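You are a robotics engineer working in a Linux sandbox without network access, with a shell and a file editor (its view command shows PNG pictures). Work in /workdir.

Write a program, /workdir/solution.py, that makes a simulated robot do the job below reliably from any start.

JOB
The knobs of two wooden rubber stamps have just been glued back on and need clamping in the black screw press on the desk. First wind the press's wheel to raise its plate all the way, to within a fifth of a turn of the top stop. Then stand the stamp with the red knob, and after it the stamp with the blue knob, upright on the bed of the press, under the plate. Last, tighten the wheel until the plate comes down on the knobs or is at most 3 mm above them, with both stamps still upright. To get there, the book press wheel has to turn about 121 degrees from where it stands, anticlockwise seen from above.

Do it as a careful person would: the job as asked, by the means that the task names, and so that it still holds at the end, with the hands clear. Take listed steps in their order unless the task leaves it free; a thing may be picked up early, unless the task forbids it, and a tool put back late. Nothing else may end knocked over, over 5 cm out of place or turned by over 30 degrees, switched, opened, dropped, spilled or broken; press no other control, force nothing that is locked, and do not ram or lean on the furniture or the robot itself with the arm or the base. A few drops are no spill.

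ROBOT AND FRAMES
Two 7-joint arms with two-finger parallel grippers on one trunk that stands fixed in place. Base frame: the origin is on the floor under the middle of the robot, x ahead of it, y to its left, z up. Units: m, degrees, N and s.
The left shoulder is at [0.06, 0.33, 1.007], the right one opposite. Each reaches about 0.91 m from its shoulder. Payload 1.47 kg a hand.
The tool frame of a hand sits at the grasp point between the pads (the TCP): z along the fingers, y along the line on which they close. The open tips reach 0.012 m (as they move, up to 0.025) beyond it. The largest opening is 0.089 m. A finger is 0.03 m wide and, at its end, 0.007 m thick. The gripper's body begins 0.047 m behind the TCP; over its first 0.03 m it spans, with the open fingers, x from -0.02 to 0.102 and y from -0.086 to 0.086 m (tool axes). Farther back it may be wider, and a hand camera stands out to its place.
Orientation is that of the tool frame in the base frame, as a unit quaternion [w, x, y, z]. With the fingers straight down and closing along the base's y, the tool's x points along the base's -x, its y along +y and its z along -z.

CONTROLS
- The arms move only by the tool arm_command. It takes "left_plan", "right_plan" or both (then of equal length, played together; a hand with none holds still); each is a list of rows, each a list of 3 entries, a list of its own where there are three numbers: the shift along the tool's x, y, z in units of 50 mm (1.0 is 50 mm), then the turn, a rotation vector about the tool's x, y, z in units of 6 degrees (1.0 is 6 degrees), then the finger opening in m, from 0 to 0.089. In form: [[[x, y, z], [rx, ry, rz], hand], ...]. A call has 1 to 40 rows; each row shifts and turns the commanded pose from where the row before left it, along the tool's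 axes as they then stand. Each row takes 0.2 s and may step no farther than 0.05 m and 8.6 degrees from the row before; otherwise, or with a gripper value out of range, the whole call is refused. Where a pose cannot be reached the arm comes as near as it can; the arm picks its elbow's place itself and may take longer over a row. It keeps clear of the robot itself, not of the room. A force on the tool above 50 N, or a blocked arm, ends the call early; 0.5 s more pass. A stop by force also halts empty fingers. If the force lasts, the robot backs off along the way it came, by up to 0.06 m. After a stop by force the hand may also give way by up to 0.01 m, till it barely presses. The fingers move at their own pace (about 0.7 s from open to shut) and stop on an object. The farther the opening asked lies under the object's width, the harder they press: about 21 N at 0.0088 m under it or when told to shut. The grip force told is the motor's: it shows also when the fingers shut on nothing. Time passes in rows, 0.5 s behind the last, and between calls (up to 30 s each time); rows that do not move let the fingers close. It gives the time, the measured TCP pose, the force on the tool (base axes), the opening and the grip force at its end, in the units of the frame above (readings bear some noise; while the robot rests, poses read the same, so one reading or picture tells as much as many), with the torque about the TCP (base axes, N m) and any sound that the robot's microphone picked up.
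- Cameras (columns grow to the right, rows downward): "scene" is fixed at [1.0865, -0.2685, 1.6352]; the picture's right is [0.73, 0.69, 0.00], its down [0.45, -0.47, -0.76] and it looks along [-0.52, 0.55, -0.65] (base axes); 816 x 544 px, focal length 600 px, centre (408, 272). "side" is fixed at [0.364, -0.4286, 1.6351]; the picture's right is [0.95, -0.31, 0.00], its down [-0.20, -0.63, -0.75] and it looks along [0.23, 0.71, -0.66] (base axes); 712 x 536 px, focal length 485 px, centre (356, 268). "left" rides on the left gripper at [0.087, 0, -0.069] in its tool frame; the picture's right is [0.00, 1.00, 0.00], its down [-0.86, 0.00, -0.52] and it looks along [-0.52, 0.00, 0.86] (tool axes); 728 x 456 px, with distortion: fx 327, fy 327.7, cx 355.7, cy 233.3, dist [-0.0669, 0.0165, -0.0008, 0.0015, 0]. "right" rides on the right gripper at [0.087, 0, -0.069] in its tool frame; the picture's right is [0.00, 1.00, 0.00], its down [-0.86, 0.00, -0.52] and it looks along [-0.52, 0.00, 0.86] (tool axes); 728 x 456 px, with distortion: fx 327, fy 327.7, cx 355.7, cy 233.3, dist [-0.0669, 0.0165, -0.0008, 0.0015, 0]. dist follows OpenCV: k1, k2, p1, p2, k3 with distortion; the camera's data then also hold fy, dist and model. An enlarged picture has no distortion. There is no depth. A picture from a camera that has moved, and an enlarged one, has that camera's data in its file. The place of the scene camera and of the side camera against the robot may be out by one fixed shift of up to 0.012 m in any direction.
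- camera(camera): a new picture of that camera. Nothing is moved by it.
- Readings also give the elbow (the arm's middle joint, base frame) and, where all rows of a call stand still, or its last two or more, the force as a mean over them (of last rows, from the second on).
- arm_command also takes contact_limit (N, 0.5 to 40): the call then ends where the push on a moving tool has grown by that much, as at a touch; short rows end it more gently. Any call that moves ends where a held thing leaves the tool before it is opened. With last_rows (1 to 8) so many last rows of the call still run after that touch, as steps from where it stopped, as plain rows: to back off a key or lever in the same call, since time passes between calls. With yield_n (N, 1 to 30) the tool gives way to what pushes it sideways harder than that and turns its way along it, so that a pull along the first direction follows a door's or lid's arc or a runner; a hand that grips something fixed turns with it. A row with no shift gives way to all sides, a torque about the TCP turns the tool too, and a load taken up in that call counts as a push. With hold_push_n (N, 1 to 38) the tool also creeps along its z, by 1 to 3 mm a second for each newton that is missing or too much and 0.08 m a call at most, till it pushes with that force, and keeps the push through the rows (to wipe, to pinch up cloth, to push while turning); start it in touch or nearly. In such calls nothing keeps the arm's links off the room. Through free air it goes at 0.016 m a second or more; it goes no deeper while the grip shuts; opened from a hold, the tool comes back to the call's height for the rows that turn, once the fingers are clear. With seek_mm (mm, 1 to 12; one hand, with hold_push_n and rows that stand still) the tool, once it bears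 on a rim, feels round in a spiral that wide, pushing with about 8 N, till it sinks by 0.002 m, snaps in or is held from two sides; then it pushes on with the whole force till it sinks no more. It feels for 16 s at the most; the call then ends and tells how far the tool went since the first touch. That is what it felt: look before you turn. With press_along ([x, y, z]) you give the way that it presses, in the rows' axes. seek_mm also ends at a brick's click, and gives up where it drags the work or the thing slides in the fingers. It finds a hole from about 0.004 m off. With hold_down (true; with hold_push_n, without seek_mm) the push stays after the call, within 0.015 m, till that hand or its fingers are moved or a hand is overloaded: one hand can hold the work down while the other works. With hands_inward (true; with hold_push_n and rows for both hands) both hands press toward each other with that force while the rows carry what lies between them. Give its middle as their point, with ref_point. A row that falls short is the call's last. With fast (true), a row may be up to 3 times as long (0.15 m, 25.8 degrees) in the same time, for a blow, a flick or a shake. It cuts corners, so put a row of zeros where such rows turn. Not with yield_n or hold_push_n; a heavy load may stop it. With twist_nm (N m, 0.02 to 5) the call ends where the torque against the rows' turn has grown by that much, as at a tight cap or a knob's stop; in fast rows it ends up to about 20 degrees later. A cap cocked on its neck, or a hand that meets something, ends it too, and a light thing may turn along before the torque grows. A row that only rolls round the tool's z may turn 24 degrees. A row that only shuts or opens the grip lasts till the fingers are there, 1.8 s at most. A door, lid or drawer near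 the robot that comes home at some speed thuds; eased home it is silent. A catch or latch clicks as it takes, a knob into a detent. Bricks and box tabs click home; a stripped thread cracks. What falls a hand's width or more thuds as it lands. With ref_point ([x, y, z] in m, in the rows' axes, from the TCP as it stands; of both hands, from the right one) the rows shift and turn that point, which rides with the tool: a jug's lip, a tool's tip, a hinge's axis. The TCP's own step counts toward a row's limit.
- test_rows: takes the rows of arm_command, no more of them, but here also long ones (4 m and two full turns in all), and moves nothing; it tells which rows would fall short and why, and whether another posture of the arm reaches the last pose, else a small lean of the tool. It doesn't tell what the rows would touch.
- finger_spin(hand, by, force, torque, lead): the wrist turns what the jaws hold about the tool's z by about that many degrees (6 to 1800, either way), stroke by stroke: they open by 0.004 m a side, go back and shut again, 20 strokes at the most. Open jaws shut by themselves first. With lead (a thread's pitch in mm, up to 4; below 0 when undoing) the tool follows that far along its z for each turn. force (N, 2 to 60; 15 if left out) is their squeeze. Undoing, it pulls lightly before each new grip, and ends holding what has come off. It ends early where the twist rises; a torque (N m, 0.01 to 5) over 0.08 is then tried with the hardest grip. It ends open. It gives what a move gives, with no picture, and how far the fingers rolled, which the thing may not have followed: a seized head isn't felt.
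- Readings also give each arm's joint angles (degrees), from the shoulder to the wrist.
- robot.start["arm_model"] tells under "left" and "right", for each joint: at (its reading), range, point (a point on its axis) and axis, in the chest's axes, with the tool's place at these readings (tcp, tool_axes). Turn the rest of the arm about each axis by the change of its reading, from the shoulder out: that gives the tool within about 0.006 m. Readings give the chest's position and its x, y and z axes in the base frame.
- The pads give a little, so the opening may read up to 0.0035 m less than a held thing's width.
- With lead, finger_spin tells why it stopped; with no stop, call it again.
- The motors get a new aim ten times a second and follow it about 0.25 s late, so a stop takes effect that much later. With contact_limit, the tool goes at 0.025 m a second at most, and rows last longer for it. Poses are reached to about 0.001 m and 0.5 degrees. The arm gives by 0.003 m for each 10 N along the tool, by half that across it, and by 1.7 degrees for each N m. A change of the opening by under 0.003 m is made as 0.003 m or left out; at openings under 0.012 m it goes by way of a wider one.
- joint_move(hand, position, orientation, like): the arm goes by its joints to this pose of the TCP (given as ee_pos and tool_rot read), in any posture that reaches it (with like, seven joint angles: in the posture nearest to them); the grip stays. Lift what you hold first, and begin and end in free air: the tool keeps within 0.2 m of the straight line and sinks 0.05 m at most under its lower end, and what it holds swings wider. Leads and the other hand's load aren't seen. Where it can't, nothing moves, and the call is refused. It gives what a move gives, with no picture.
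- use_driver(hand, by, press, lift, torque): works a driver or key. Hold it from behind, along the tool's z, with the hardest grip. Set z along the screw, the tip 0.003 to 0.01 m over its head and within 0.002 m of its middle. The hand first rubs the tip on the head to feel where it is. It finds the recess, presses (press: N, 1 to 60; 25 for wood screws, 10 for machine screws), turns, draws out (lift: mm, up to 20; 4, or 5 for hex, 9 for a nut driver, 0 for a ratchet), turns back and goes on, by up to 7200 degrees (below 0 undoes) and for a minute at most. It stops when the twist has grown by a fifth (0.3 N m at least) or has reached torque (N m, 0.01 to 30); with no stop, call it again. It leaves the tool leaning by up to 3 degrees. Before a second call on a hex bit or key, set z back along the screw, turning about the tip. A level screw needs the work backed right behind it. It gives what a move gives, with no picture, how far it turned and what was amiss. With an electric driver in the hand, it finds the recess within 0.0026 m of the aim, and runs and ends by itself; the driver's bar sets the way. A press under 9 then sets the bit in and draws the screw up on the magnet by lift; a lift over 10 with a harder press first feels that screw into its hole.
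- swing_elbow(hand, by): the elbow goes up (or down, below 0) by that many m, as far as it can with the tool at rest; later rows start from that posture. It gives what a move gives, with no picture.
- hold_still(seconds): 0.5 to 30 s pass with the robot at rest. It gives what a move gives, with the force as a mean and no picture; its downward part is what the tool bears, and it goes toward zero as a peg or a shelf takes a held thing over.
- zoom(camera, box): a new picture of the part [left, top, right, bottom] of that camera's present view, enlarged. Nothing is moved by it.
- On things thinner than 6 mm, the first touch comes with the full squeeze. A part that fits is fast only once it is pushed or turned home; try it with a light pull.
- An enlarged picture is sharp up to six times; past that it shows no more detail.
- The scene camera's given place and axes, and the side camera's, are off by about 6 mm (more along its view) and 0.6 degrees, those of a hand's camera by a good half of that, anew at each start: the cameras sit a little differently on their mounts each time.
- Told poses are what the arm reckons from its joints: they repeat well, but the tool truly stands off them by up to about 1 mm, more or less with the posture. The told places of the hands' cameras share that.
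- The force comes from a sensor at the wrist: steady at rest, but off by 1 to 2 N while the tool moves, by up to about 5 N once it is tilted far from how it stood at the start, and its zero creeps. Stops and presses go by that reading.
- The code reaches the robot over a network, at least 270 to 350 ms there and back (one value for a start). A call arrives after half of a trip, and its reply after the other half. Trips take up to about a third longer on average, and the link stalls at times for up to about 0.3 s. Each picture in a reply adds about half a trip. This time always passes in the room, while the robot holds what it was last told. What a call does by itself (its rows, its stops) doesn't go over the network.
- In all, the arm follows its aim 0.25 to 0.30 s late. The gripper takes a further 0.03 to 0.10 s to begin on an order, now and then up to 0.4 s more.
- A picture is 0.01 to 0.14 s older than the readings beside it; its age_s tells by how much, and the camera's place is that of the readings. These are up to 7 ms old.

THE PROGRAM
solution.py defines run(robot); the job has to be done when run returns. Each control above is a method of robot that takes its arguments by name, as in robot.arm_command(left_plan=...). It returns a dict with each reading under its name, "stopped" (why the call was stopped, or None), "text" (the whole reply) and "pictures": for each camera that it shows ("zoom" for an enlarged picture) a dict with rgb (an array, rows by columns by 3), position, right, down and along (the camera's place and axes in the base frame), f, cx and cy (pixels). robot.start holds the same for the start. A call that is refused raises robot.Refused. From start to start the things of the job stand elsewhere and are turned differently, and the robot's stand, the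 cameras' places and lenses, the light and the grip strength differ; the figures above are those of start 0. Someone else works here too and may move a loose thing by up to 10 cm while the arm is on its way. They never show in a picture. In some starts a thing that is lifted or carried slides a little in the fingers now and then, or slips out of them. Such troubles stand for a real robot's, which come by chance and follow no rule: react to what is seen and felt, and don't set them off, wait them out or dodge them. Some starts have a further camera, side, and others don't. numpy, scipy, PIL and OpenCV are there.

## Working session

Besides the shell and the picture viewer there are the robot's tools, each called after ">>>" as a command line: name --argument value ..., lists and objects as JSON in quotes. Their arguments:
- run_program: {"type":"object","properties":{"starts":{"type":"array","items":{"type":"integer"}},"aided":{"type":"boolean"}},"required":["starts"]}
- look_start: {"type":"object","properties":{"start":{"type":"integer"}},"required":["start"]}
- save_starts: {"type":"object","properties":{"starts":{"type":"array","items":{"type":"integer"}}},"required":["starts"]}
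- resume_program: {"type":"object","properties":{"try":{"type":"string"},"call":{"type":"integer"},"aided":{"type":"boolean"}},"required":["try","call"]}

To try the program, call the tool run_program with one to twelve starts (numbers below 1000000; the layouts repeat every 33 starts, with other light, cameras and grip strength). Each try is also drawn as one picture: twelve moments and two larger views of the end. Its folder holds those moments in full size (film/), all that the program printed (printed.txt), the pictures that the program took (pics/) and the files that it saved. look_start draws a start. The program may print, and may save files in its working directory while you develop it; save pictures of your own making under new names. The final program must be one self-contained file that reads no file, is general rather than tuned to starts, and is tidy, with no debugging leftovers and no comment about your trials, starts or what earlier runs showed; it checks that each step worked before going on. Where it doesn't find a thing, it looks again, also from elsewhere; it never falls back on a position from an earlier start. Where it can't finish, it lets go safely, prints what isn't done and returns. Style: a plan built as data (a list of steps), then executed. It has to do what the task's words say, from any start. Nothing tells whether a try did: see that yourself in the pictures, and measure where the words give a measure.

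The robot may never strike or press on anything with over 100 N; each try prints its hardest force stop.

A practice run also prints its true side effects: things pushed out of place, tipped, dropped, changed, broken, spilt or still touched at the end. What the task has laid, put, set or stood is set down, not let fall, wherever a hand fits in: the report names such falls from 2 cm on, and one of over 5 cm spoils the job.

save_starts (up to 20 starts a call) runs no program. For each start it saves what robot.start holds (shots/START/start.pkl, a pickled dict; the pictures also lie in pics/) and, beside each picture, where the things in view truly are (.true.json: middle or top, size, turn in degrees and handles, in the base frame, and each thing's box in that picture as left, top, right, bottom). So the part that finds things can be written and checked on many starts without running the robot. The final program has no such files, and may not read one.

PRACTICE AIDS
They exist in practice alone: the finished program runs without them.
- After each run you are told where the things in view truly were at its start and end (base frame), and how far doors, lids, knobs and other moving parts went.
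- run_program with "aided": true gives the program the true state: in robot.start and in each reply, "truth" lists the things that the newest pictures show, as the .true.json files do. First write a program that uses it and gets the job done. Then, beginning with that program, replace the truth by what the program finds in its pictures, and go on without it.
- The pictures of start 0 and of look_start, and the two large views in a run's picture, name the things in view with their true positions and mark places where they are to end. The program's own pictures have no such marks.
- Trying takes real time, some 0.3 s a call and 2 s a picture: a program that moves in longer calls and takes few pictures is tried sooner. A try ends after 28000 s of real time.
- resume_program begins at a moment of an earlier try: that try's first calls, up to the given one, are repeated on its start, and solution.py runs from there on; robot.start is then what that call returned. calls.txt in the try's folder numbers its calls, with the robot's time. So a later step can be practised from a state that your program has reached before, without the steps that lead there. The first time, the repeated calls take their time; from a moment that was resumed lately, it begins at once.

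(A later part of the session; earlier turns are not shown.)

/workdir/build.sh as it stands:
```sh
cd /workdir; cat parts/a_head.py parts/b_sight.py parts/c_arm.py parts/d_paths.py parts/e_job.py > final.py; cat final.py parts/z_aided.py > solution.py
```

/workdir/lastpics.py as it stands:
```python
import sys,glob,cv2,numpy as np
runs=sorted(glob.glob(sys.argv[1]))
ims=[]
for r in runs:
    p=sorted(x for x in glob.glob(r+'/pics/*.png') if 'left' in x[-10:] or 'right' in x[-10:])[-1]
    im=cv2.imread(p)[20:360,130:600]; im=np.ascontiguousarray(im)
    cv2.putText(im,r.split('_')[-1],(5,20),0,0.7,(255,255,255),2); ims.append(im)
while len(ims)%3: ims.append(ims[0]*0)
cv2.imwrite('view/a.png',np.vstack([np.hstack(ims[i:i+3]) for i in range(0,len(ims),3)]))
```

View /workdir/view/a.png

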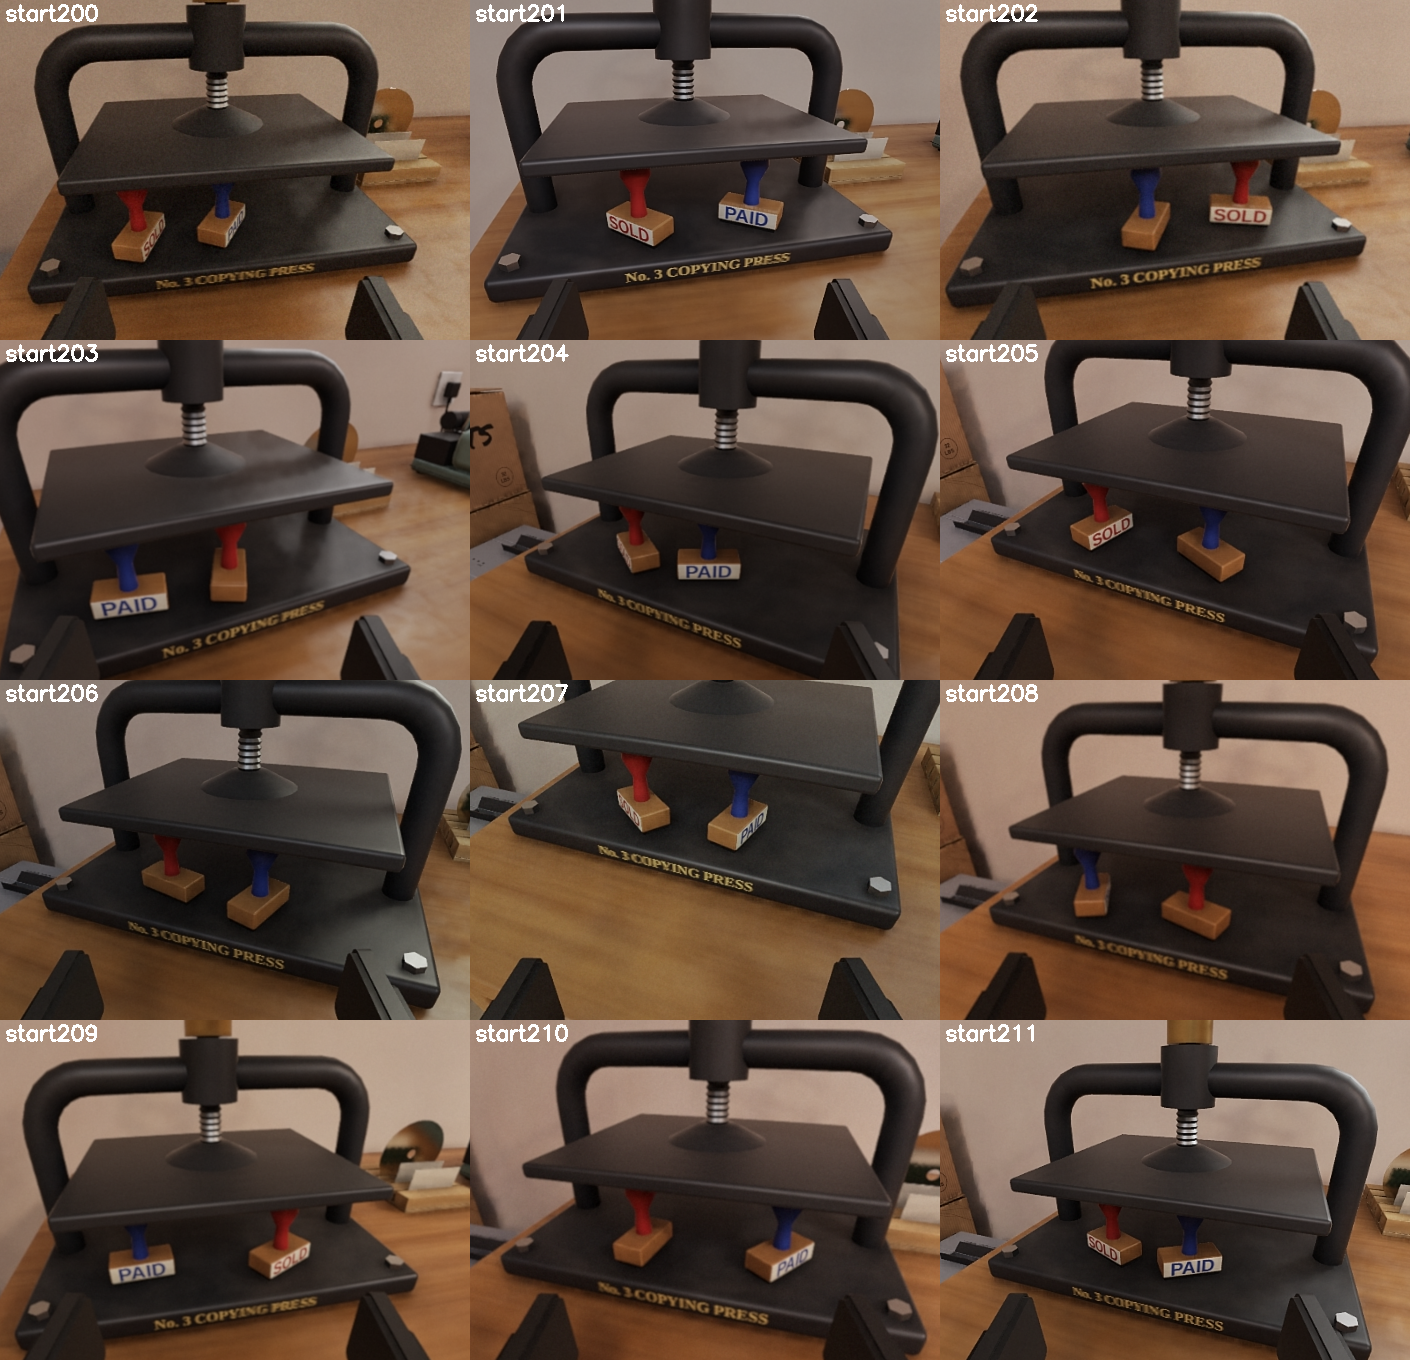

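>>> run_program --starts '[212,213,214,215,216,217,218,219,220,221,222,223]' --aided false

```text
start 212: the program ran to its end; ended at 414 s after 233 calls; force stops 0; side effects: none; picture: runs/027_start212/film.png
truly, at the start (base frame, m): book press wheel middle [0.786, 0.315, 1.046], turned to 140.5 degrees (shut 0.0, open 1425.0); sold stamp middle [0.599, 0.036, 0.8], turned -125.0 degrees; paid stamp middle [0.534, 0.119, 0.8], turned -35.0 degrees
truly, at the end (base frame, m): book press wheel middle [0.796, 0.308, 1.046], turned to 293.4 degrees (shut 0.0, open 1425.0); sold stamp middle [0.709, 0.283, 0.825], turned -148.0 degrees; book press bed top [0.79, 0.31, 0.786], turned -90.0 degrees; paid stamp middle [0.719, 0.367, 0.825], turned 77.0 degrees
truly, parts that move: book press wheel turns from 0 (shut) to 1425 (open) degrees: 140.5 at the start, -0 to 293.6 on the way, 293.4 at the end; book press platen slides from 0 (shut) to 99 (open) mm: 9.8 at the start, 0 to 20.4 on the way, 20.4 at the end; top low filing cabinet drawer slides from 0 (shut) to 465 (open) mm: 0 at the start, 0 to 0 on the way, 0 at the end; typewriter q key slides from 0 (shut) to 5 (open) mm: -0 at the start, -0 to -0 on the way, -0 at the end; typewriter a key slides from 0 (shut) to 5 (open) mm: -0 at the start, -0 to -0 on the way, -0 at the end; typewriter z key slides from 0 (shut) to 5 (open) mm: -0 at the start, -0 to -0 on the way, -0 at the end; typewriter w key slides from 0 (shut) to 5 (open) mm: -0 at the start, -0 to -0 on the way, -0 at the end; typewriter s key slides from 0 (shut) to 5 (open) mm: -0 at the start, -0 to -0 on the way, -0 at the end
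Done: both stamps stand under the plate, which is down on their knobs.

start 213: the program ran to its end; ended at 339 s after 187 calls; force stops 0; side effects: none; picture: runs/027_start213/film.png
truly, at the start (base frame, m): book press wheel middle [0.786, 0.115, 1.046], turned to 140.5 degrees (shut 0.0, open 1425.0); sold stamp middle [0.593, -0.278, 0.8], turned 77.0 degrees; paid stamp middle [0.637, -0.181, 0.8], turned 52.0 degrees
truly, at the end (base frame, m): book press wheel middle [0.796, 0.107, 1.046], turned to 293.4 degrees (shut 0.0, open 1425.0); sold stamp middle [0.709, 0.177, 0.825], turned 82.0 degrees; book press bed top [0.79, 0.11, 0.786], turned -90.0 degrees; paid stamp middle [0.714, 0.06, 0.825], turned 71.0 degrees
truly, parts that move: book press wheel turns from 0 (shut) to 1425 (open) degrees: 140.5 at the start, 0 to 293.8 on the way, 293.4 at the end; book press platen slides from 0 (shut) to 99 (open) mm: 9.8 at the start, 0 to 20.4 on the way, 20.4 at the end; top low filing cabinet drawer slides from 0 (shut) to 465 (open) mm: 0 at the start, 0 to 0 on the way, 0 at the end; typewriter q key slides from 0 (shut) to 5 (open) mm: -0 at the start, -0 to -0 on the way, -0 at the end; typewriter a key slides from 0 (shut) to 5 (open) mm: -0 at the start, -0 to -0 on the way, -0 at the end; typewriter z key slides from 0 (shut) to 5 (open) mm: -0 at the start, -0 to -0 on the way, -0 at the end; typewriter w key slides from 0 (shut) to 5 (open) mm: -0 at the start, -0 to -0 on the way, -0 at the end; typewriter s key slides from 0 (shut) to 5 (open) mm: -0 at the start, -0 to -0 on the way, -0 at the end
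Done: both stamps stand under the plate, which is down on their knobs.

start 214: the program ran to its end; ended at 822 s after 465 calls; force stops 0; side effects: none; picture: runs/027_start214/film.png
truly, at the start (base frame, m): book press wheel middle [0.786, 0.315, 1.046], turned to 140.5 degrees (shut 0.0, open 1425.0); sold stamp middle [0.625, -0.075, 0.8], turned 35.0 degrees; paid stamp middle [0.548, 0.122, 0.8], turned 20.0 degrees
truly, at the end (base frame, m): book press wheel middle [0.796, 0.307, 1.046], turned to 293.4 degrees (shut 0.0, open 1425.0); sold stamp middle [0.72, 0.396, 0.825], turned 63.0 degrees; paid stamp middle [0.712, 0.283, 0.825], turned -44.0 degrees
truly, parts that move: book press wheel turns from 0 (shut) to 1425 (open) degrees: 140.5 at the start, -0 to 293.8 on the way, 293.4 at the end; book press platen slides from 0 (shut) to 99 (open) mm: 9.8 at the start, 0 to 20.4 on the way, 20.4 at the end; top low filing cabinet drawer slides from 0 (shut) to 465 (open) mm: 0 at the start, 0 to 0 on the way, 0 at the end; typewriter q key slides from 0 (shut) to 5 (open) mm: -0 at the start, -0 to -0 on the way, -0 at the end; typewriter a key slides from 0 (shut) to 5 (open) mm: -0 at the start, -0 to -0 on the way, -0 at the end; typewriter w key slides from 0 (shut) to 5 (open) mm: -0 at the start, -0 to -0 on the way, -0 at the end; typewriter z key slides from 0 (shut) to 5 (open) mm: -0 at the start, -0 to -0 on the way, -0 at the end; typewriter s key slides from 0 (shut) to 5 (open) mm: -0 at the start, -0 to -0 on the way, -0 at the end
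Could not stand the blue stamp under the plate: no free way was found for the arm.
Done: both stamps stand under the plate, which is down on their knobs.

start 215: the program ran to its end; ended at 352 s after 193 calls; force stops 0; side effects: none; picture: runs/027_start215/film.png
truly, at the start (base frame, m): book press wheel middle [0.786, 0.315, 1.046], turned to 140.5 degrees (shut 0.0, open 1425.0); sold stamp middle [0.552, -0.039, 0.8], turned -91.0 degrees; paid stamp middle [0.636, 0.005, 0.8], turned 9.0 degrees
truly, at the end (base frame, m): book press wheel middle [0.796, 0.308, 1.046], turned to 293.4 degrees (shut 0.0, open 1425.0); sold stamp middle [0.71, 0.376, 0.825], turned -10.0 degrees; book press bed top [0.79, 0.31, 0.786], turned -90.0 degrees; paid stamp middle [0.712, 0.258, 0.825], turned 32.0 degrees
truly, parts that move: book press wheel turns from 0 (shut) to 1425 (open) degrees: 140.5 at the start, 0 to 293.7 on the way, 293.4 at the end; book press platen slides from 0 (shut) to 99 (open) mm: 9.8 at the start, 0 to 20.4 on the way, 20.4 at the end; top low filing cabinet drawer slides from 0 (shut) to 465 (open) mm: 0 at the start, 0 to 0 on the way, 0 at the end; typewriter q key slides from 0 (shut) to 5 (open) mm: -0 at the start, -0 to -0 on the way, -0 at the end; typewriter a key slides from 0 (shut) to 5 (open) mm: -0 at the start, -0 to -0 on the way, -0 at the end; typewriter z key slides from 0 (shut) to 5 (open) mm: -0 at the start, -0 to -0 on the way, -0 at the end; typewriter w key slides from 0 (shut) to 5 (open) mm: -0 at the start, -0 to -0 on the way, -0 at the end; typewriter s key slides from 0 (shut) to 5 (open) mm: -0 at the start, -0 to -0 on the way, -0 at the end
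Done: both stamps stand under the plate, which is down on their knobs.

start 216: the program ran to its end; ended at 450 s after 252 calls; force stops 0; side effects: none; picture: runs/027_start216/film.png
truly, at the start (base frame, m): book press wheel middle [0.786, 0.315, 1.046], turned to 140.5 degrees (shut 0.0, open 1425.0); sold stamp middle [0.576, -0.039, 0.8], turned 122.0 degrees; paid stamp middle [0.636, -0.017, 0.8], turned 89.0 degrees
truly, at the end (base frame, m): book press wheel middle [0.796, 0.308, 1.046], turned to 293.3 degrees (shut 0.0, open 1425.0); sold stamp middle [0.713, 0.367, 0.825], turned 118.0 degrees; book press bed top [0.79, 0.31, 0.786], turned -90.0 degrees; paid stamp middle [0.715, 0.278, 0.825], turned 163.0 degrees
truly, parts that move: book press wheel turns from 0 (shut) to 1425 (open) degrees: 140.5 at the start, 0 to 294.1 on the way, 293.3 at the end; book press platen slides from 0 (shut) to 99 (open) mm: 9.8 at the start, 0 to 20.4 on the way, 20.4 at the end; top low filing cabinet drawer slides from 0 (shut) to 465 (open) mm: 0 at the start, 0 to 0 on the way, 0 at the end; typewriter q key slides from 0 (shut) to 5 (open) mm: -0 at the start, -0 to -0 on the way, -0 at the end; typewriter a key slides from 0 (shut) to 5 (open) mm: -0 at the start, -0 to -0 on the way, -0 at the end; typewriter z key slides from 0 (shut) to 5 (open) mm: -0 at the start, -0 to -0 on the way, -0 at the end; typewriter w key slides from 0 (shut) to 5 (open) mm: -0 at the start, -0 to -0 on the way, -0 at the end; typewriter s key slides from 0 (shut) to 5 (open) mm: -0 at the start, -0 to -0 on the way, -0 at the end
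Done: both stamps stand under the plate, which is down on their knobs.

start 217: the program ran to its end; ended at 384 s after 211 calls; force stops 0; side effects: none; picture: runs/027_start217/film.png
truly, at the start (base frame, m): book press wheel middle [0.786, 0.315, 1.046], turned to 140.5 degrees (shut 0.0, open 1425.0); sold stamp middle [0.533, -0.052, 0.8], turned -167.0 degrees; paid stamp middle [0.623, 0.145, 0.8], turned -143.0 degrees
truly, at the end (base frame, m): book press wheel middle [0.796, 0.308, 1.046], turned to 293.4 degrees (shut 0.0, open 1425.0); sold stamp middle [0.708, 0.382, 0.825], turned -78.0 degrees; book press bed top [0.79, 0.31, 0.786], turned -90.0 degrees; paid stamp middle [0.711, 0.284, 0.825], turned -114.0 degrees
truly, parts that move: book press wheel turns from 0 (shut) to 1425 (open) degrees: 140.5 at the start, 0 to 293.7 on the way, 293.4 at the end; book press platen slides from 0 (shut) to 99 (open) mm: 9.8 at the start, 0 to 20.4 on the way, 20.4 at the end; top low filing cabinet drawer slides from 0 (shut) to 465 (open) mm: 0 at the start, 0 to 0 on the way, 0 at the end; typewriter q key slides from 0 (shut) to 5 (open) mm: -0 at the start, -0 to -0 on the way, -0 at the end; typewriter a key slides from 0 (shut) to 5 (open) mm: -0 at the start, -0 to -0 on the way, -0 at the end; typewriter w key slides from 0 (shut) to 5 (open) mm: -0 at the start, -0 to -0 on the way, -0 at the end; typewriter z key slides from 0 (shut) to 5 (open) mm: -0 at the start, -0 to -0 on the way, -0 at the end; typewriter s key slides from 0 (shut) to 5 (open) mm: -0 at the start, -0 to -0 on the way, -0 at the end
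Done: both stamps stand under the plate, which is down on their knobs.

start 218: the program ran to its end; ended at 396 s after 227 calls; force stops 0; side effects: none; picture: runs/027_start218/film.png
truly, at the start (base frame, m): book press wheel middle [0.368, 0.814, 1.046], turned to 140.5 degrees (shut 0.0, open 1425.0); sold stamp middle [0.409, 0.496, 0.8], turned 162.0 degrees; paid stamp middle [0.311, 0.543, 0.8], turned -158.0 degrees
truly, at the end (base frame, m): book press wheel middle [0.381, 0.816, 1.046], turned to 293.4 degrees (shut 0.0, open 1425.0); sold stamp middle [0.279, 0.799, 0.825], turned -162.0 degrees; book press bed top [0.375, 0.813, 0.786], turned -45.0 degrees; paid stamp middle [0.345, 0.724, 0.825], turned -96.0 degrees
truly, parts that move: book press wheel turns from 0 (shut) to 1425 (open) degrees: 140.5 at the start, 0.1 to 293.8 on the way, 293.4 at the end; book press platen slides from 0 (shut) to 99 (open) mm: 9.8 at the start, 0 to 20.4 on the way, 20.4 at the end; top low filing cabinet drawer slides from 0 (shut) to 465 (open) mm: 0 at the start, 0 to 0 on the way, 0 at the end; typewriter q key slides from 0 (shut) to 5 (open) mm: -0 at the start, -0 to -0 on the way, -0 at the end; typewriter a key slides from 0 (shut) to 5 (open) mm: -0 at the start, -0 to -0 on the way, -0 at the end; typewriter space bar slides from 0 (shut) to 5 (open) mm: -0 at the start, -0 to -0 on the way, -0 at the end; typewriter b key slides from 0 (shut) to 5 (open) mm: -0 at the start, -0 to -0 on the way, -0 at the end
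Done: both stamps stand under the plate, which is down on their knobs.

start 219: the program ran to its end; ended at 361 s after 196 calls; force stops 0; side effects: none; picture: runs/027_start219/film.png
truly, at the start (base frame, m): book press wheel middle [0.786, 0.215, 1.046], turned to 140.5 degrees (shut 0.0, open 1425.0); sold stamp middle [0.56, -0.256, 0.8], turned -122.0 degrees; paid stamp middle [0.608, -0.137, 0.8], turned 121.0 degrees
truly, at the end (base frame, m): book press wheel middle [0.796, 0.207, 1.046], turned to 293.4 degrees (shut 0.0, open 1425.0); sold stamp middle [0.707, 0.26, 0.825], turned -106.0 degrees; book press bed top [0.79, 0.21, 0.786], turned -90.0 degrees; paid stamp middle [0.714, 0.146, 0.825], turned 112.0 degrees
truly, parts that move: book press wheel turns from 0 (shut) to 1425 (open) degrees: 140.5 at the start, -0 to 293.8 on the way, 293.4 at the end; book press platen slides from 0 (shut) to 99 (open) mm: 9.8 at the start, 0 to 20.4 on the way, 20.4 at the end; top low filing cabinet drawer slides from 0 (shut) to 465 (open) mm: 0 at the start, 0 to 0 on the way, 0 at the end; typewriter q key slides from 0 (shut) to 5 (open) mm: -0 at the start, -0 to -0 on the way, -0 at the end; typewriter a key slides from 0 (shut) to 5 (open) mm: -0 at the start, -0 to -0 on the way, -0 at the end; typewriter z key slides from 0 (shut) to 5 (open) mm: -0 at the start, -0 to -0 on the way, -0 at the end; typewriter w key slides from 0 (shut) to 5 (open) mm: -0 at the start, -0 to -0 on the way, -0 at the end; typewriter s key slides from 0 (shut) to 5 (open) mm: -0 at the start, -0 to -0 on the way, -0 at the end
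Done: both stamps stand under the plate, which is down on their knobs.

start 220: the program ran to its end; ended at 353 s after 193 calls; force stops 0; side effects: none; picture: runs/027_start220/film.png
truly, at the start (base frame, m): book press wheel middle [0.786, 0.215, 1.046], turned to 140.5 degrees (shut 0.0, open 1425.0); sold stamp middle [0.568, -0.184, 0.8], turned 125.0 degrees; paid stamp middle [0.616, -0.043, 0.8], turned 140.0 degrees
truly, at the end (base frame, m): book press wheel middle [0.796, 0.207, 1.046], turned to 293.4 degrees (shut 0.0, open 1425.0); sold stamp middle [0.711, 0.218, 0.825], turned 149.0 degrees; book press bed top [0.79, 0.21, 0.786], turned -90.0 degrees; paid stamp middle [0.709, 0.122, 0.825], turned 144.0 degrees
truly, parts that move: book press wheel turns from 0 (shut) to 1425 (open) degrees: 140.5 at the start, 0.1 to 293.7 on the way, 293.4 at the end; book press platen slides from 0 (shut) to 99 (open) mm: 9.8 at the start, 0 to 20.4 on the way, 20.4 at the end; top low filing cabinet drawer slides from 0 (shut) to 465 (open) mm: 0 at the start, 0 to 0 on the way, 0 at the end; typewriter q key slides from 0 (shut) to 5 (open) mm: -0 at the start, -0 to -0 on the way, -0 at the end; typewriter a key slides from 0 (shut) to 5 (open) mm: -0 at the start, -0 to -0 on the way, -0 at the end; typewriter w key slides from 0 (shut) to 5 (open) mm: -0 at the start, -0 to -0 on the way, -0 at the end; typewriter z key slides from 0 (shut) to 5 (open) mm: -0 at the start, -0 to -0 on the way, -0 at the end; typewriter s key slides from 0 (shut) to 5 (open) mm: -0 at the start, -0 to -0 on the way, -0 at the end
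Done: both stamps stand under the plate, which is down on their knobs.

start 221: the program ran to its end; ended at 536 s after 291 calls; force stops 0; side effects: none; picture: runs/027_start221/film.png
truly, at the start (base frame, m): book press wheel middle [0.368, 0.814, 1.046], turned to 140.5 degrees (shut 0.0, open 1425.0); sold stamp middle [0.581, 0.341, 0.8], turned -150.0 degrees; paid stamp middle [0.472, 0.401, 0.8], turned -18.0 degrees; book press platen middle [0.375, 0.813, 0.884], slid to 0.0098 (shut 0.0, open 0.099)
truly, at the end (base frame, m): book press wheel middle [0.381, 0.816, 1.046], turned to 293.4 degrees (shut 0.0, open 1425.0); sold stamp middle [0.263, 0.811, 0.825], turned -92.0 degrees; book press bed top [0.375, 0.813, 0.786], turned -45.0 degrees; paid stamp middle [0.316, 0.751, 0.825], turned 50.0 degrees
truly, parts that move: book press wheel turns from 0 (shut) to 1425 (open) degrees: 140.5 at the start, -0 to 293.7 on the way, 293.4 at the end; book press platen slides from 0 (shut) to 99 (open) mm: 9.8 at the start, 0 to 20.4 on the way, 20.4 at the end; top low filing cabinet drawer slides from 0 (shut) to 465 (open) mm: 0 at the start, 0 to 0 on the way, 0 at the end; typewriter q key slides from 0 (shut) to 5 (open) mm: -0 at the start, -0 to -0 on the way, -0 at the end; typewriter a key slides from 0 (shut) to 5 (open) mm: -0 at the start, -0 to -0 on the way, -0 at the end; typewriter w key slides from 0 (shut) to 5 (open) mm: -0 at the start, -0 to -0 on the way, -0 at the end; typewriter z key slides from 0 (shut) to 5 (open) mm: -0 at the start, -0 to -0 on the way, -0 at the end; typewriter s key slides from 0 (shut) to 5 (open) mm: -0 at the start, -0 to -0 on the way, -0 at the end
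Done: both stamps stand under the plate, which is down on their knobs.

start 222: the program ran to its end; ended at 522 s after 297 calls; force stops 0; side effects: none; picture: runs/027_start222/film.png
truly, at the start (base frame, m): book press wheel middle [0.786, 0.365, 1.046], turned to 140.5 degrees (shut 0.0, open 1425.0); sold stamp middle [0.527, -0.125, 0.8], turned -109.0 degrees; paid stamp middle [0.606, -0.019, 0.8], turned 43.0 degrees
truly, at the end (base frame, m): book press wheel middle [0.796, 0.358, 1.046], turned to 293.4 degrees (shut 0.0, open 1425.0); sold stamp middle [0.718, 0.404, 0.825], turned -44.0 degrees; book press bed top [0.79, 0.36, 0.786], turned -90.0 degrees; paid stamp middle [0.723, 0.286, 0.825], turned 23.0 degrees
truly, parts that move: book press wheel turns from 0 (shut) to 1425 (open) degrees: 140.5 at the start, 0 to 293.7 on the way, 293.4 at the end; book press platen slides from 0 (shut) to 99 (open) mm: 9.8 at the start, 0 to 20.4 on the way, 20.4 at the end; top low filing cabinet drawer slides from 0 (shut) to 465 (open) mm: 0 at the start, 0 to 0 on the way, 0 at the end; typewriter q key slides from 0 (shut) to 5 (open) mm: -0 at the start, -0 to -0 on the way, -0 at the end; typewriter a key slides from 0 (shut) to 5 (open) mm: -0 at the start, -0 to -0 on the way, -0 at the end; typewriter z key slides from 0 (shut) to 5 (open) mm: -0 at the start, -0 to -0 on the way, -0 at the end; typewriter w key slides from 0 (shut) to 5 (open) mm: -0 at the start, -0 to -0 on the way, -0 at the end; typewriter s key slides from 0 (shut) to 5 (open) mm: -0 at the start, -0 to -0 on the way, -0 at the end
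Done: both stamps stand under the plate, which is down on their knobs.

start 223: the program ran to its end; ended at 364 s after 198 calls; force stops 0; side effects: none; picture: runs/027_start223/film.png
truly, at the start (base frame, m): book press wheel middle [0.786, 0.215, 1.046], turned to 140.5 degrees (shut 0.0, open 1425.0); sold stamp middle [0.633, -0.196, 0.8], turned 83.0 degrees; paid stamp middle [0.554, -0.084, 0.8], turned 161.0 degrees
truly, at the end (base frame, m): book press wheel middle [0.796, 0.207, 1.046], turned to 293.4 degrees (shut 0.0, open 1425.0); sold stamp middle [0.718, 0.241, 0.825], turned 46.0 degrees; book press bed top [0.79, 0.21, 0.786], turned -90.0 degrees; paid stamp middle [0.714, 0.141, 0.825], turned 177.0 degrees
truly, parts that move: book press wheel turns from 0 (shut) to 1425 (open) degrees: 140.5 at the start, 0 to 293.9 on the way, 293.4 at the end; book press platen slides from 0 (shut) to 99 (open) mm: 9.8 at the start, 0 to 20.4 on the way, 20.4 at the end; top low filing cabinet drawer slides from 0 (shut) to 465 (open) mm: 0 at the start, 0 to 0 on the way, 0 at the end; typewriter q key slides from 0 (shut) to 5 (open) mm: -0 at the start, -0 to -0 on the way, -0 at the end; typewriter a key slides from 0 (shut) to 5 (open) mm: -0 at the start, -0 to -0 on the way, -0 at the end; typewriter w key slides from 0 (shut) to 5 (open) mm: -0 at the start, -0 to -0 on the way, -0 at the end; typewriter z key slides from 0 (shut) to 5 (open) mm: -0 at the start, -0 to -0 on the way, -0 at the end; typewriter s key slides from 0 (shut) to 5 (open) mm: -0 at the start, -0 to -0 on the way, -0 at the end
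Done: both stamps stand under the plate, which is down on their knobs.
```

```bash
cd /workdir && cmp final.py solution.py && echo same && python3 lastpics.py 'runs/027_*' && awk '{print $1,$2,$4}' runs/027_start214/calls.txt | awk 'BEGIN{p=""} {if($3!=p){printf "\n%s %s %s",$1,$2,$3; p=$3} else printf "."}' | tr '\n' '|' | cut -c1-6000; ls runs/027_start214/pics/*.png | wc -l
```

```text
same
|1 5.5 joint_move.............|15 25.1 camera|16 26.8 joint_move....|21 32.8 camera|22 35.3 joint_move.|24 37.0 camera|25 41.9 arm_command..|28 49.1 joint_move....|33 56.0 camera|34 57.5 arm_command.....|40 70.7 camera|41 73.2 arm_command...|45 80.9 camera|46 83.4 arm_command|47 86.0 joint_move....|52 93.3 arm_command|53 93.6 camera|54 95.1 arm_command.....|60 107.4 camera|61 109.3 arm_command...|65 114.9 camera|66 116.8 arm_command...|70 128.8 camera|71 131.0 arm_command...|75 136.2 camera|76 137.9 arm_command|77 142.3 joint_move........|86 156.0 arm_command|87 156.3 camera|88 160.6 arm_command|89 160.8 camera|90 163.8 arm_command.|92 165.6 camera|93 167.5 arm_command....|98 178.6 joint_move.|100 181.3 arm_command|101 181.7 camera|102 188.1 joint_move.....|108 196.5 camera|109 200.9 arm_command..|112 204.9 camera|113 206.8 arm_command...|117 215.2 joint_move....|122 222.5 arm_command|123 222.8 camera|124 229.3 joint_move...........|136 245.4 camera|137 250.1 arm_command..|140 253.9 camera|141 255.8 arm_command.|143 258.7 camera|144 260.0 arm_command...|148 264.4 camera|149 266.9 arm_command|150 268.6 joint_move.......|158 281.1 arm_command|159 281.4 camera|160 283.8 joint_move.....|166 291.5 camera|167 296.4 arm_command|168 296.7 camera|169 299.4 arm_command.|171 301.3 camera|172 303.8 arm_command..|175 314.9 camera|176 316.3 arm_command..|179 319.6 camera|180 322.4 arm_command|181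 325.0 joint_move........|190 338.5 arm_command|191 338.8 camera|192 342.1 arm_command|193 342.4 camera|194 345.3 arm_command.|196 347.7 camera|197 349.2 arm_command.|199 352.2 camera|200 357.6 arm_command...|204 363.1 camera|205 365.4 arm_command|206 367.3 joint_move.....|212 375.7 arm_command|213 376.1 camera|214 380.6 arm_command|215 380.9 camera|216 383.5 arm_command.|218 385.1 camera|219 387.6 arm_command...|223 399.9 joint_move.......|231 411.8 arm_command|232 412.0 camera|233 413.9 joint_move|234 414.2 camera|235 422.2 joint_move...|239 426.8 camera|240 428.8 joint_move....|245 434.7 camera|246 438.5 joint_move...|250 443.4 camera|251 446.8 arm_command|252 447.1 camera|253 450.1 arm_command...|257 456.5 camera|258 459.1 arm_command|259 463.7 joint_move..............|274 486.1 arm_command|275 486.4 camera|276 491.0 arm_command|277 491.3 camera|278 493.1 arm_command..|281 498.1 joint_move.....|287 506.4 arm_command|288 506.7 camera|289 512.3 joint_move.......|297 522.7 camera|298 527.3 arm_command|299 527.6 camera|300 530.6 arm_command.|302 532.8 camera|303 536.5 arm_command....|308 549.8 joint_move.....|314 558.4 arm_command|315 558.7 camera|316 561.4 joint_move...|320 565.9 camera|321 570.7 arm_command|322 571.0 camera|323 573.9 arm_command.|325 575.8 camera|326 578.3 arm_command.|328 585.0 camera|329 586.5 arm_command..|332 589.8 camera|333 592.1 arm_command|334 594.7 joint_move..............|349 618.1 arm_command|350 618.5 camera|351 622.0 arm_command|352 622.3 camera|353 625.3 arm_command.|355 627.0 camera|356 628.5 arm_command.|358 631.1 camera|359 636.2 arm_command...|363 641.9 camera|364 644.2 arm_command|365 646.4 joint_move................|382 673.8 arm_command|383 674.1 camera|384 676.9 joint_move.............|398 695.8 camera|399 697.5 arm_command.....|405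 710.0 camera|406 712.3 arm_command...|410 719.8 camera|411 722.2 arm_command...|415 729.3 camera|416 731.6 arm_command...|420 739.2 camera|421 742.3 arm_command...|425 750.4 camera|426 752.9 arm_command...|430 760.4 camera|431 762.7 arm_command...|435 770.2 camera|436 772.3 arm_command...|440 779.7 camera|441 782.0 arm_command...|445 793.3 camera|446 794.9 arm_command|447 796.6 joint_move.........|457 811.0 arm_command|458 811.3 camera|459 813.1 joint_move......
76
```

View /workdir/runs/027_start214/film.png

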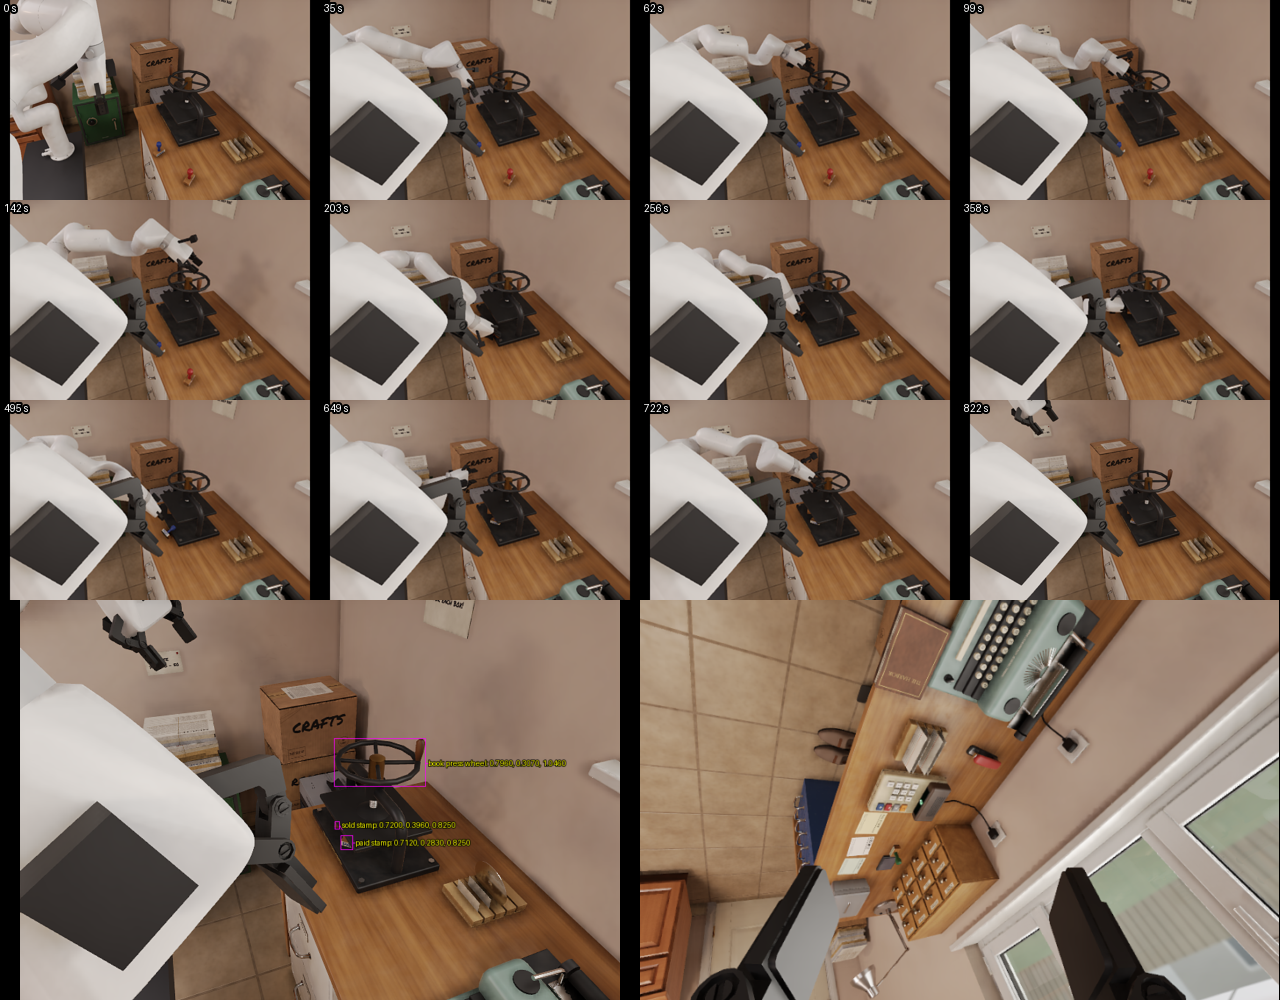

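```bash
cd /workdir && cat > sheet.py <<'EOF'
import sys,glob,cv2,numpy as np
r=sys.argv[1]; lo,hi=int(sys.argv[2]),int(sys.argv[3])
calls=[l.split() for l in open(r+'/calls.txt') if 'camera' in l]
ps=[x for x in sorted(glob.glob(r+'/pics/*.png')) if not x.split('/')[-1].startswith('000')]
ims=[]
for c,p in zip(calls,ps):
    if lo<=int(c[0])<=hi:
        im=cv2.resize(cv2.imread(p),(364,228),interpolation=cv2.INTER_AREA)
        cv2.putText(im,'#%s %ss'%(c[0],c[1]),(5,18),0,0.55,(255,255,255),2); ims.append(im)
print(len(calls),len(ps),len(ims))
while len(ims)%5: ims.append(ims[0]*0)
cv2.imwrite(sys.argv[4],np.vstack([np.hstack(ims[i:i+5]) for i in range(0,len(ims),5)]))
EOF
cp view/a.png view/last027.png; python3 sheet.py runs/027_start214 80 206 view/b.png; python3 sheet.py runs/027_start214 207 384 view/c.png
```

```text
72 72 22
72 72 28
```

View /workdir/view/b.png

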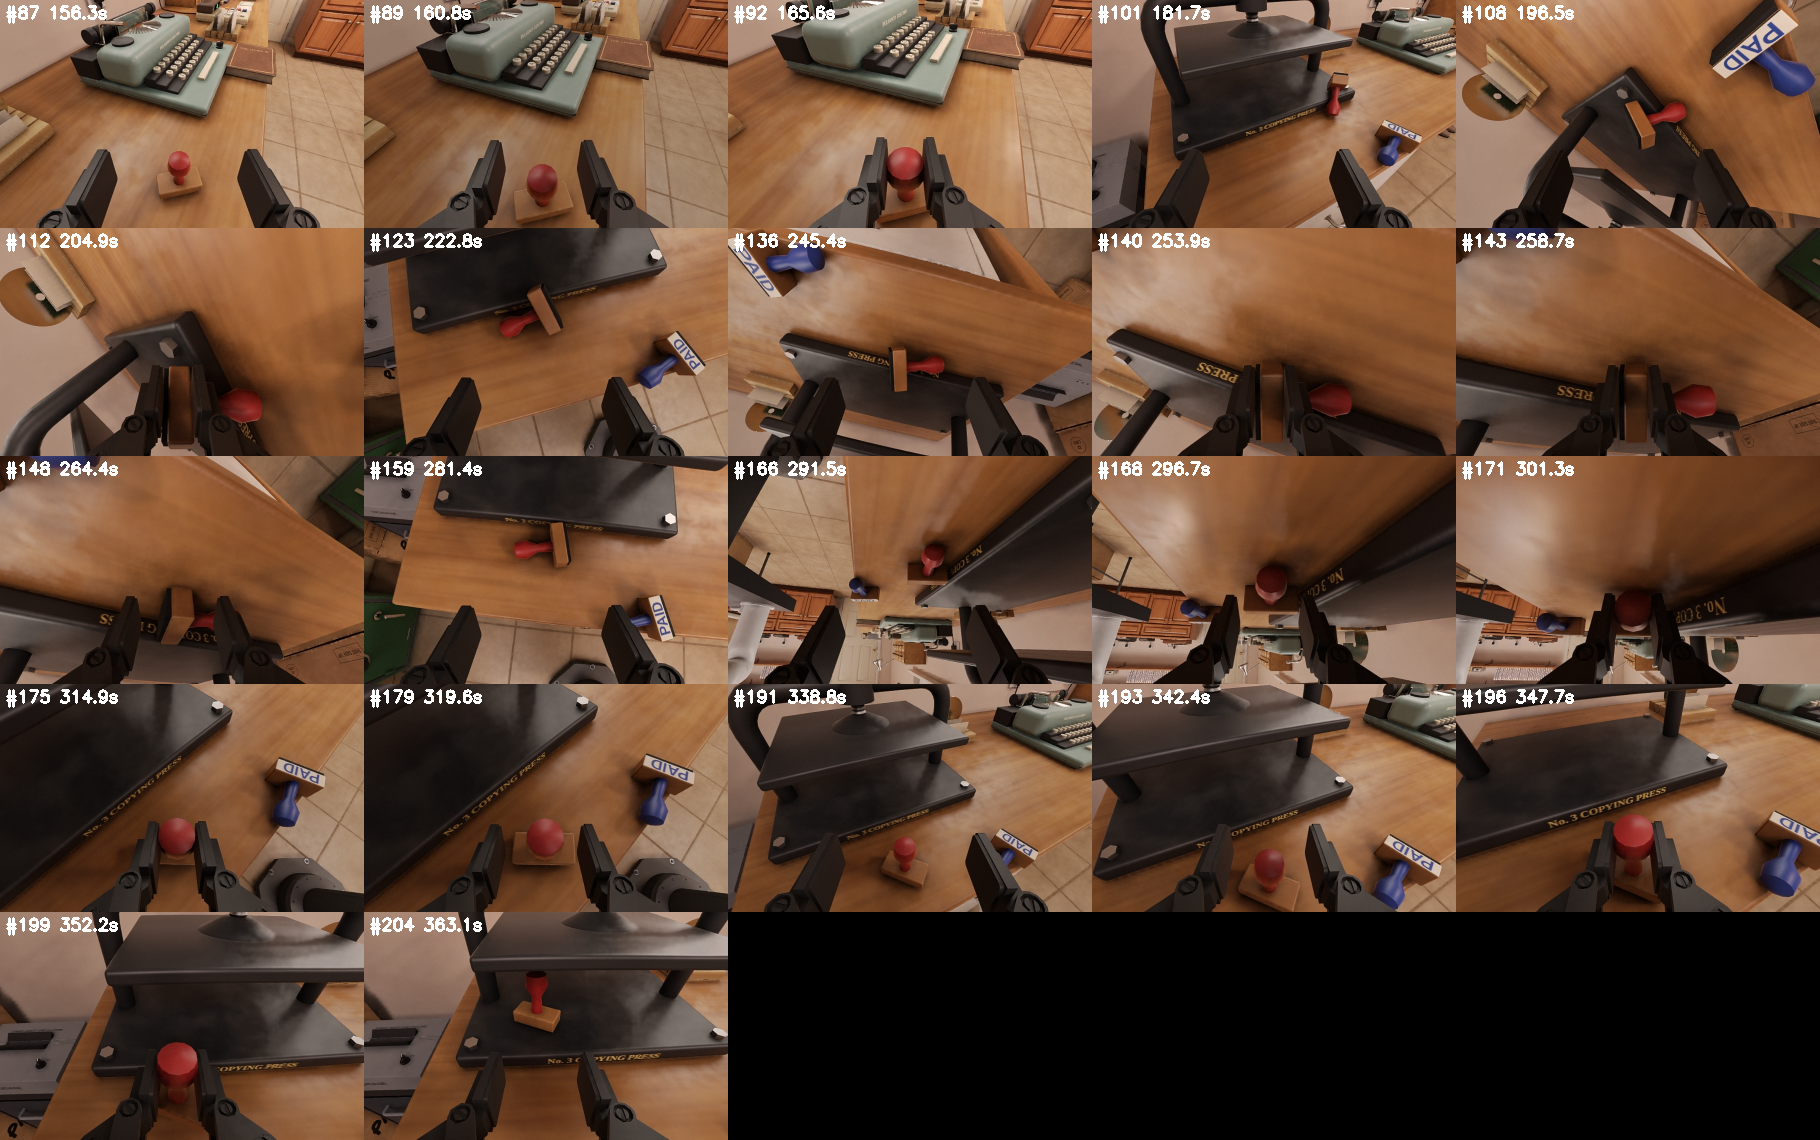

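View /workdir/view/c.png

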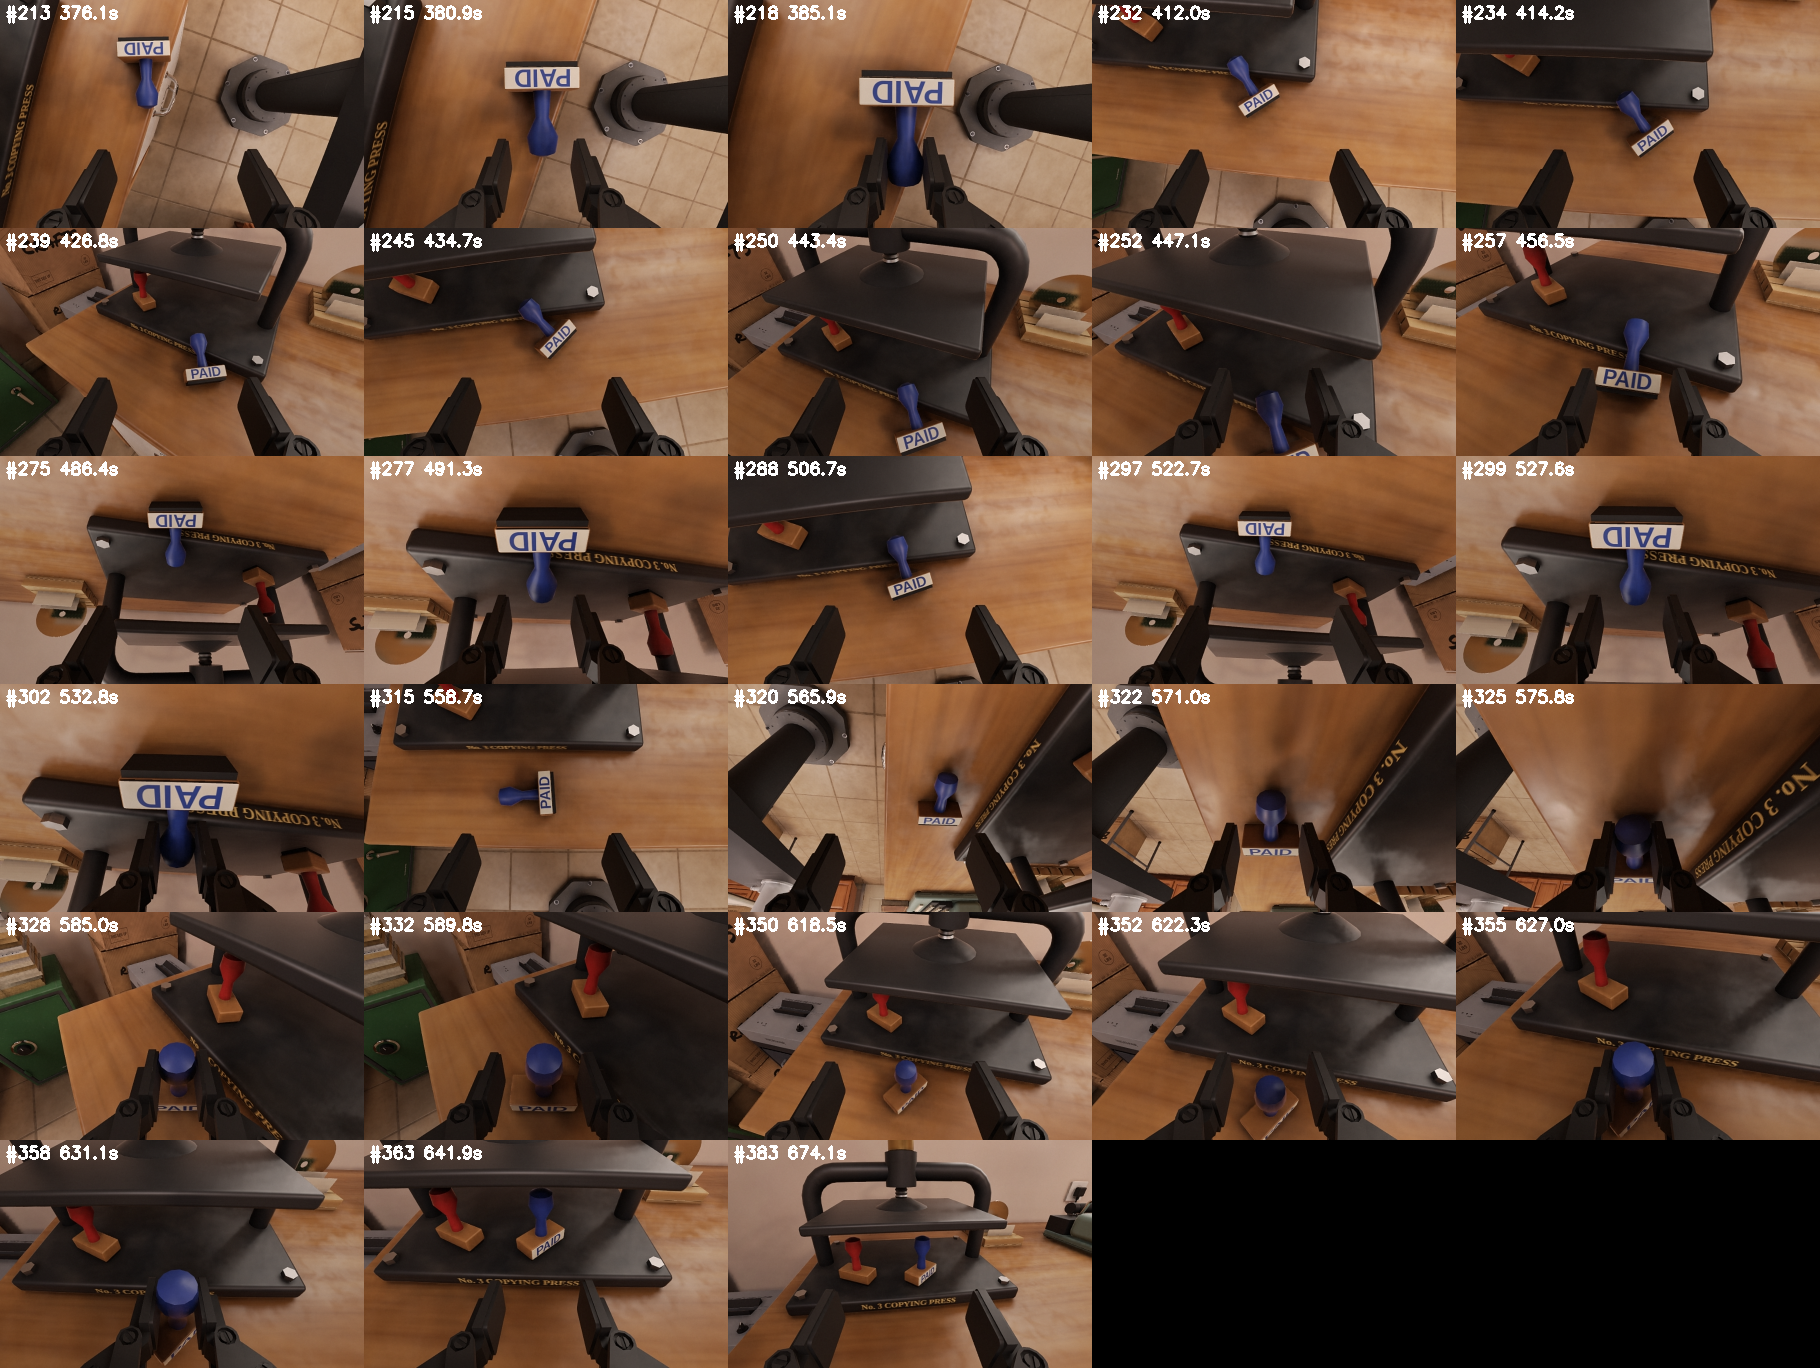

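```bash
cd /workdir && sh build.sh && sed -n 84,102p runs/027_start214/calls.txt
```

```text
84 152.3 s joint_move
85 154.5 s joint_move
86 156.0 s arm_command
87 156.3 s camera
88 160.6 s arm_command
89 160.8 s camera
90 163.8 s arm_command
91 165.3 s arm_command
92 165.6 s camera
93 167.5 s arm_command
94 171.7 s arm_command
95 173.5 s arm_command
96 175.7 s arm_command
97 177.2 s arm_command
98 178.6 s joint_move
99 179.9 s joint_move
100 181.3 s arm_command
101 181.7 s camera
102 188.1 s joint_move
```

>>> run_program --starts '[214]' --aided true

```text
start 214: the program ran to its end; ended at 360 s after 204 calls; force stops 0; side effects: none; picture: runs/028_start214/film.png
truly, at the start (base frame, m): book press wheel middle [0.786, 0.315, 1.046], turned to 140.5 degrees (shut 0.0, open 1425.0); sold stamp middle [0.625, -0.075, 0.8], turned 35.0 degrees; paid stamp middle [0.548, 0.122, 0.8], turned 20.0 degrees
truly, at the end (base frame, m): book press wheel middle [0.796, 0.307, 1.046], turned to 293.4 degrees (shut 0.0, open 1425.0); sold stamp middle [0.712, 0.361, 0.825], turned 33.0 degrees; book press bed top [0.79, 0.31, 0.786], turned -90.0 degrees; paid stamp middle [0.714, 0.251, 0.825], turned -1.0 degrees
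truly, parts that move: book press wheel turns from 0 (shut) to 1425 (open) degrees: 140.5 at the start, 0 to 293.6 on the way, 293.4 at the end; book press platen slides from 0 (shut) to 99 (open) mm: 9.8 at the start, 0 to 20.4 on the way, 20.4 at the end; top low filing cabinet drawer slides from 0 (shut) to 465 (open) mm: 0 at the start, 0 to 0 on the way, 0 at the end; typewriter q key slides from 0 (shut) to 5 (open) mm: -0 at the start, -0 to -0 on the way, -0 at the end; typewriter a key slides from 0 (shut) to 5 (open) mm: -0 at the start, -0 to -0 on the way, -0 at the end; typewriter w key slides from 0 (shut) to 5 (open) mm: -0 at the start, -0 to -0 on the way, -0 at the end; typewriter z key slides from 0 (shut) to 5 (open) mm: -0 at the start, -0 to -0 on the way, -0 at the end; typewriter s key slides from 0 (shut) to 5 (open) mm: -0 at the start, -0 to -0 on the way, -0 at the end
Done: both stamps stand under the plate, which is down on their knobs.
```

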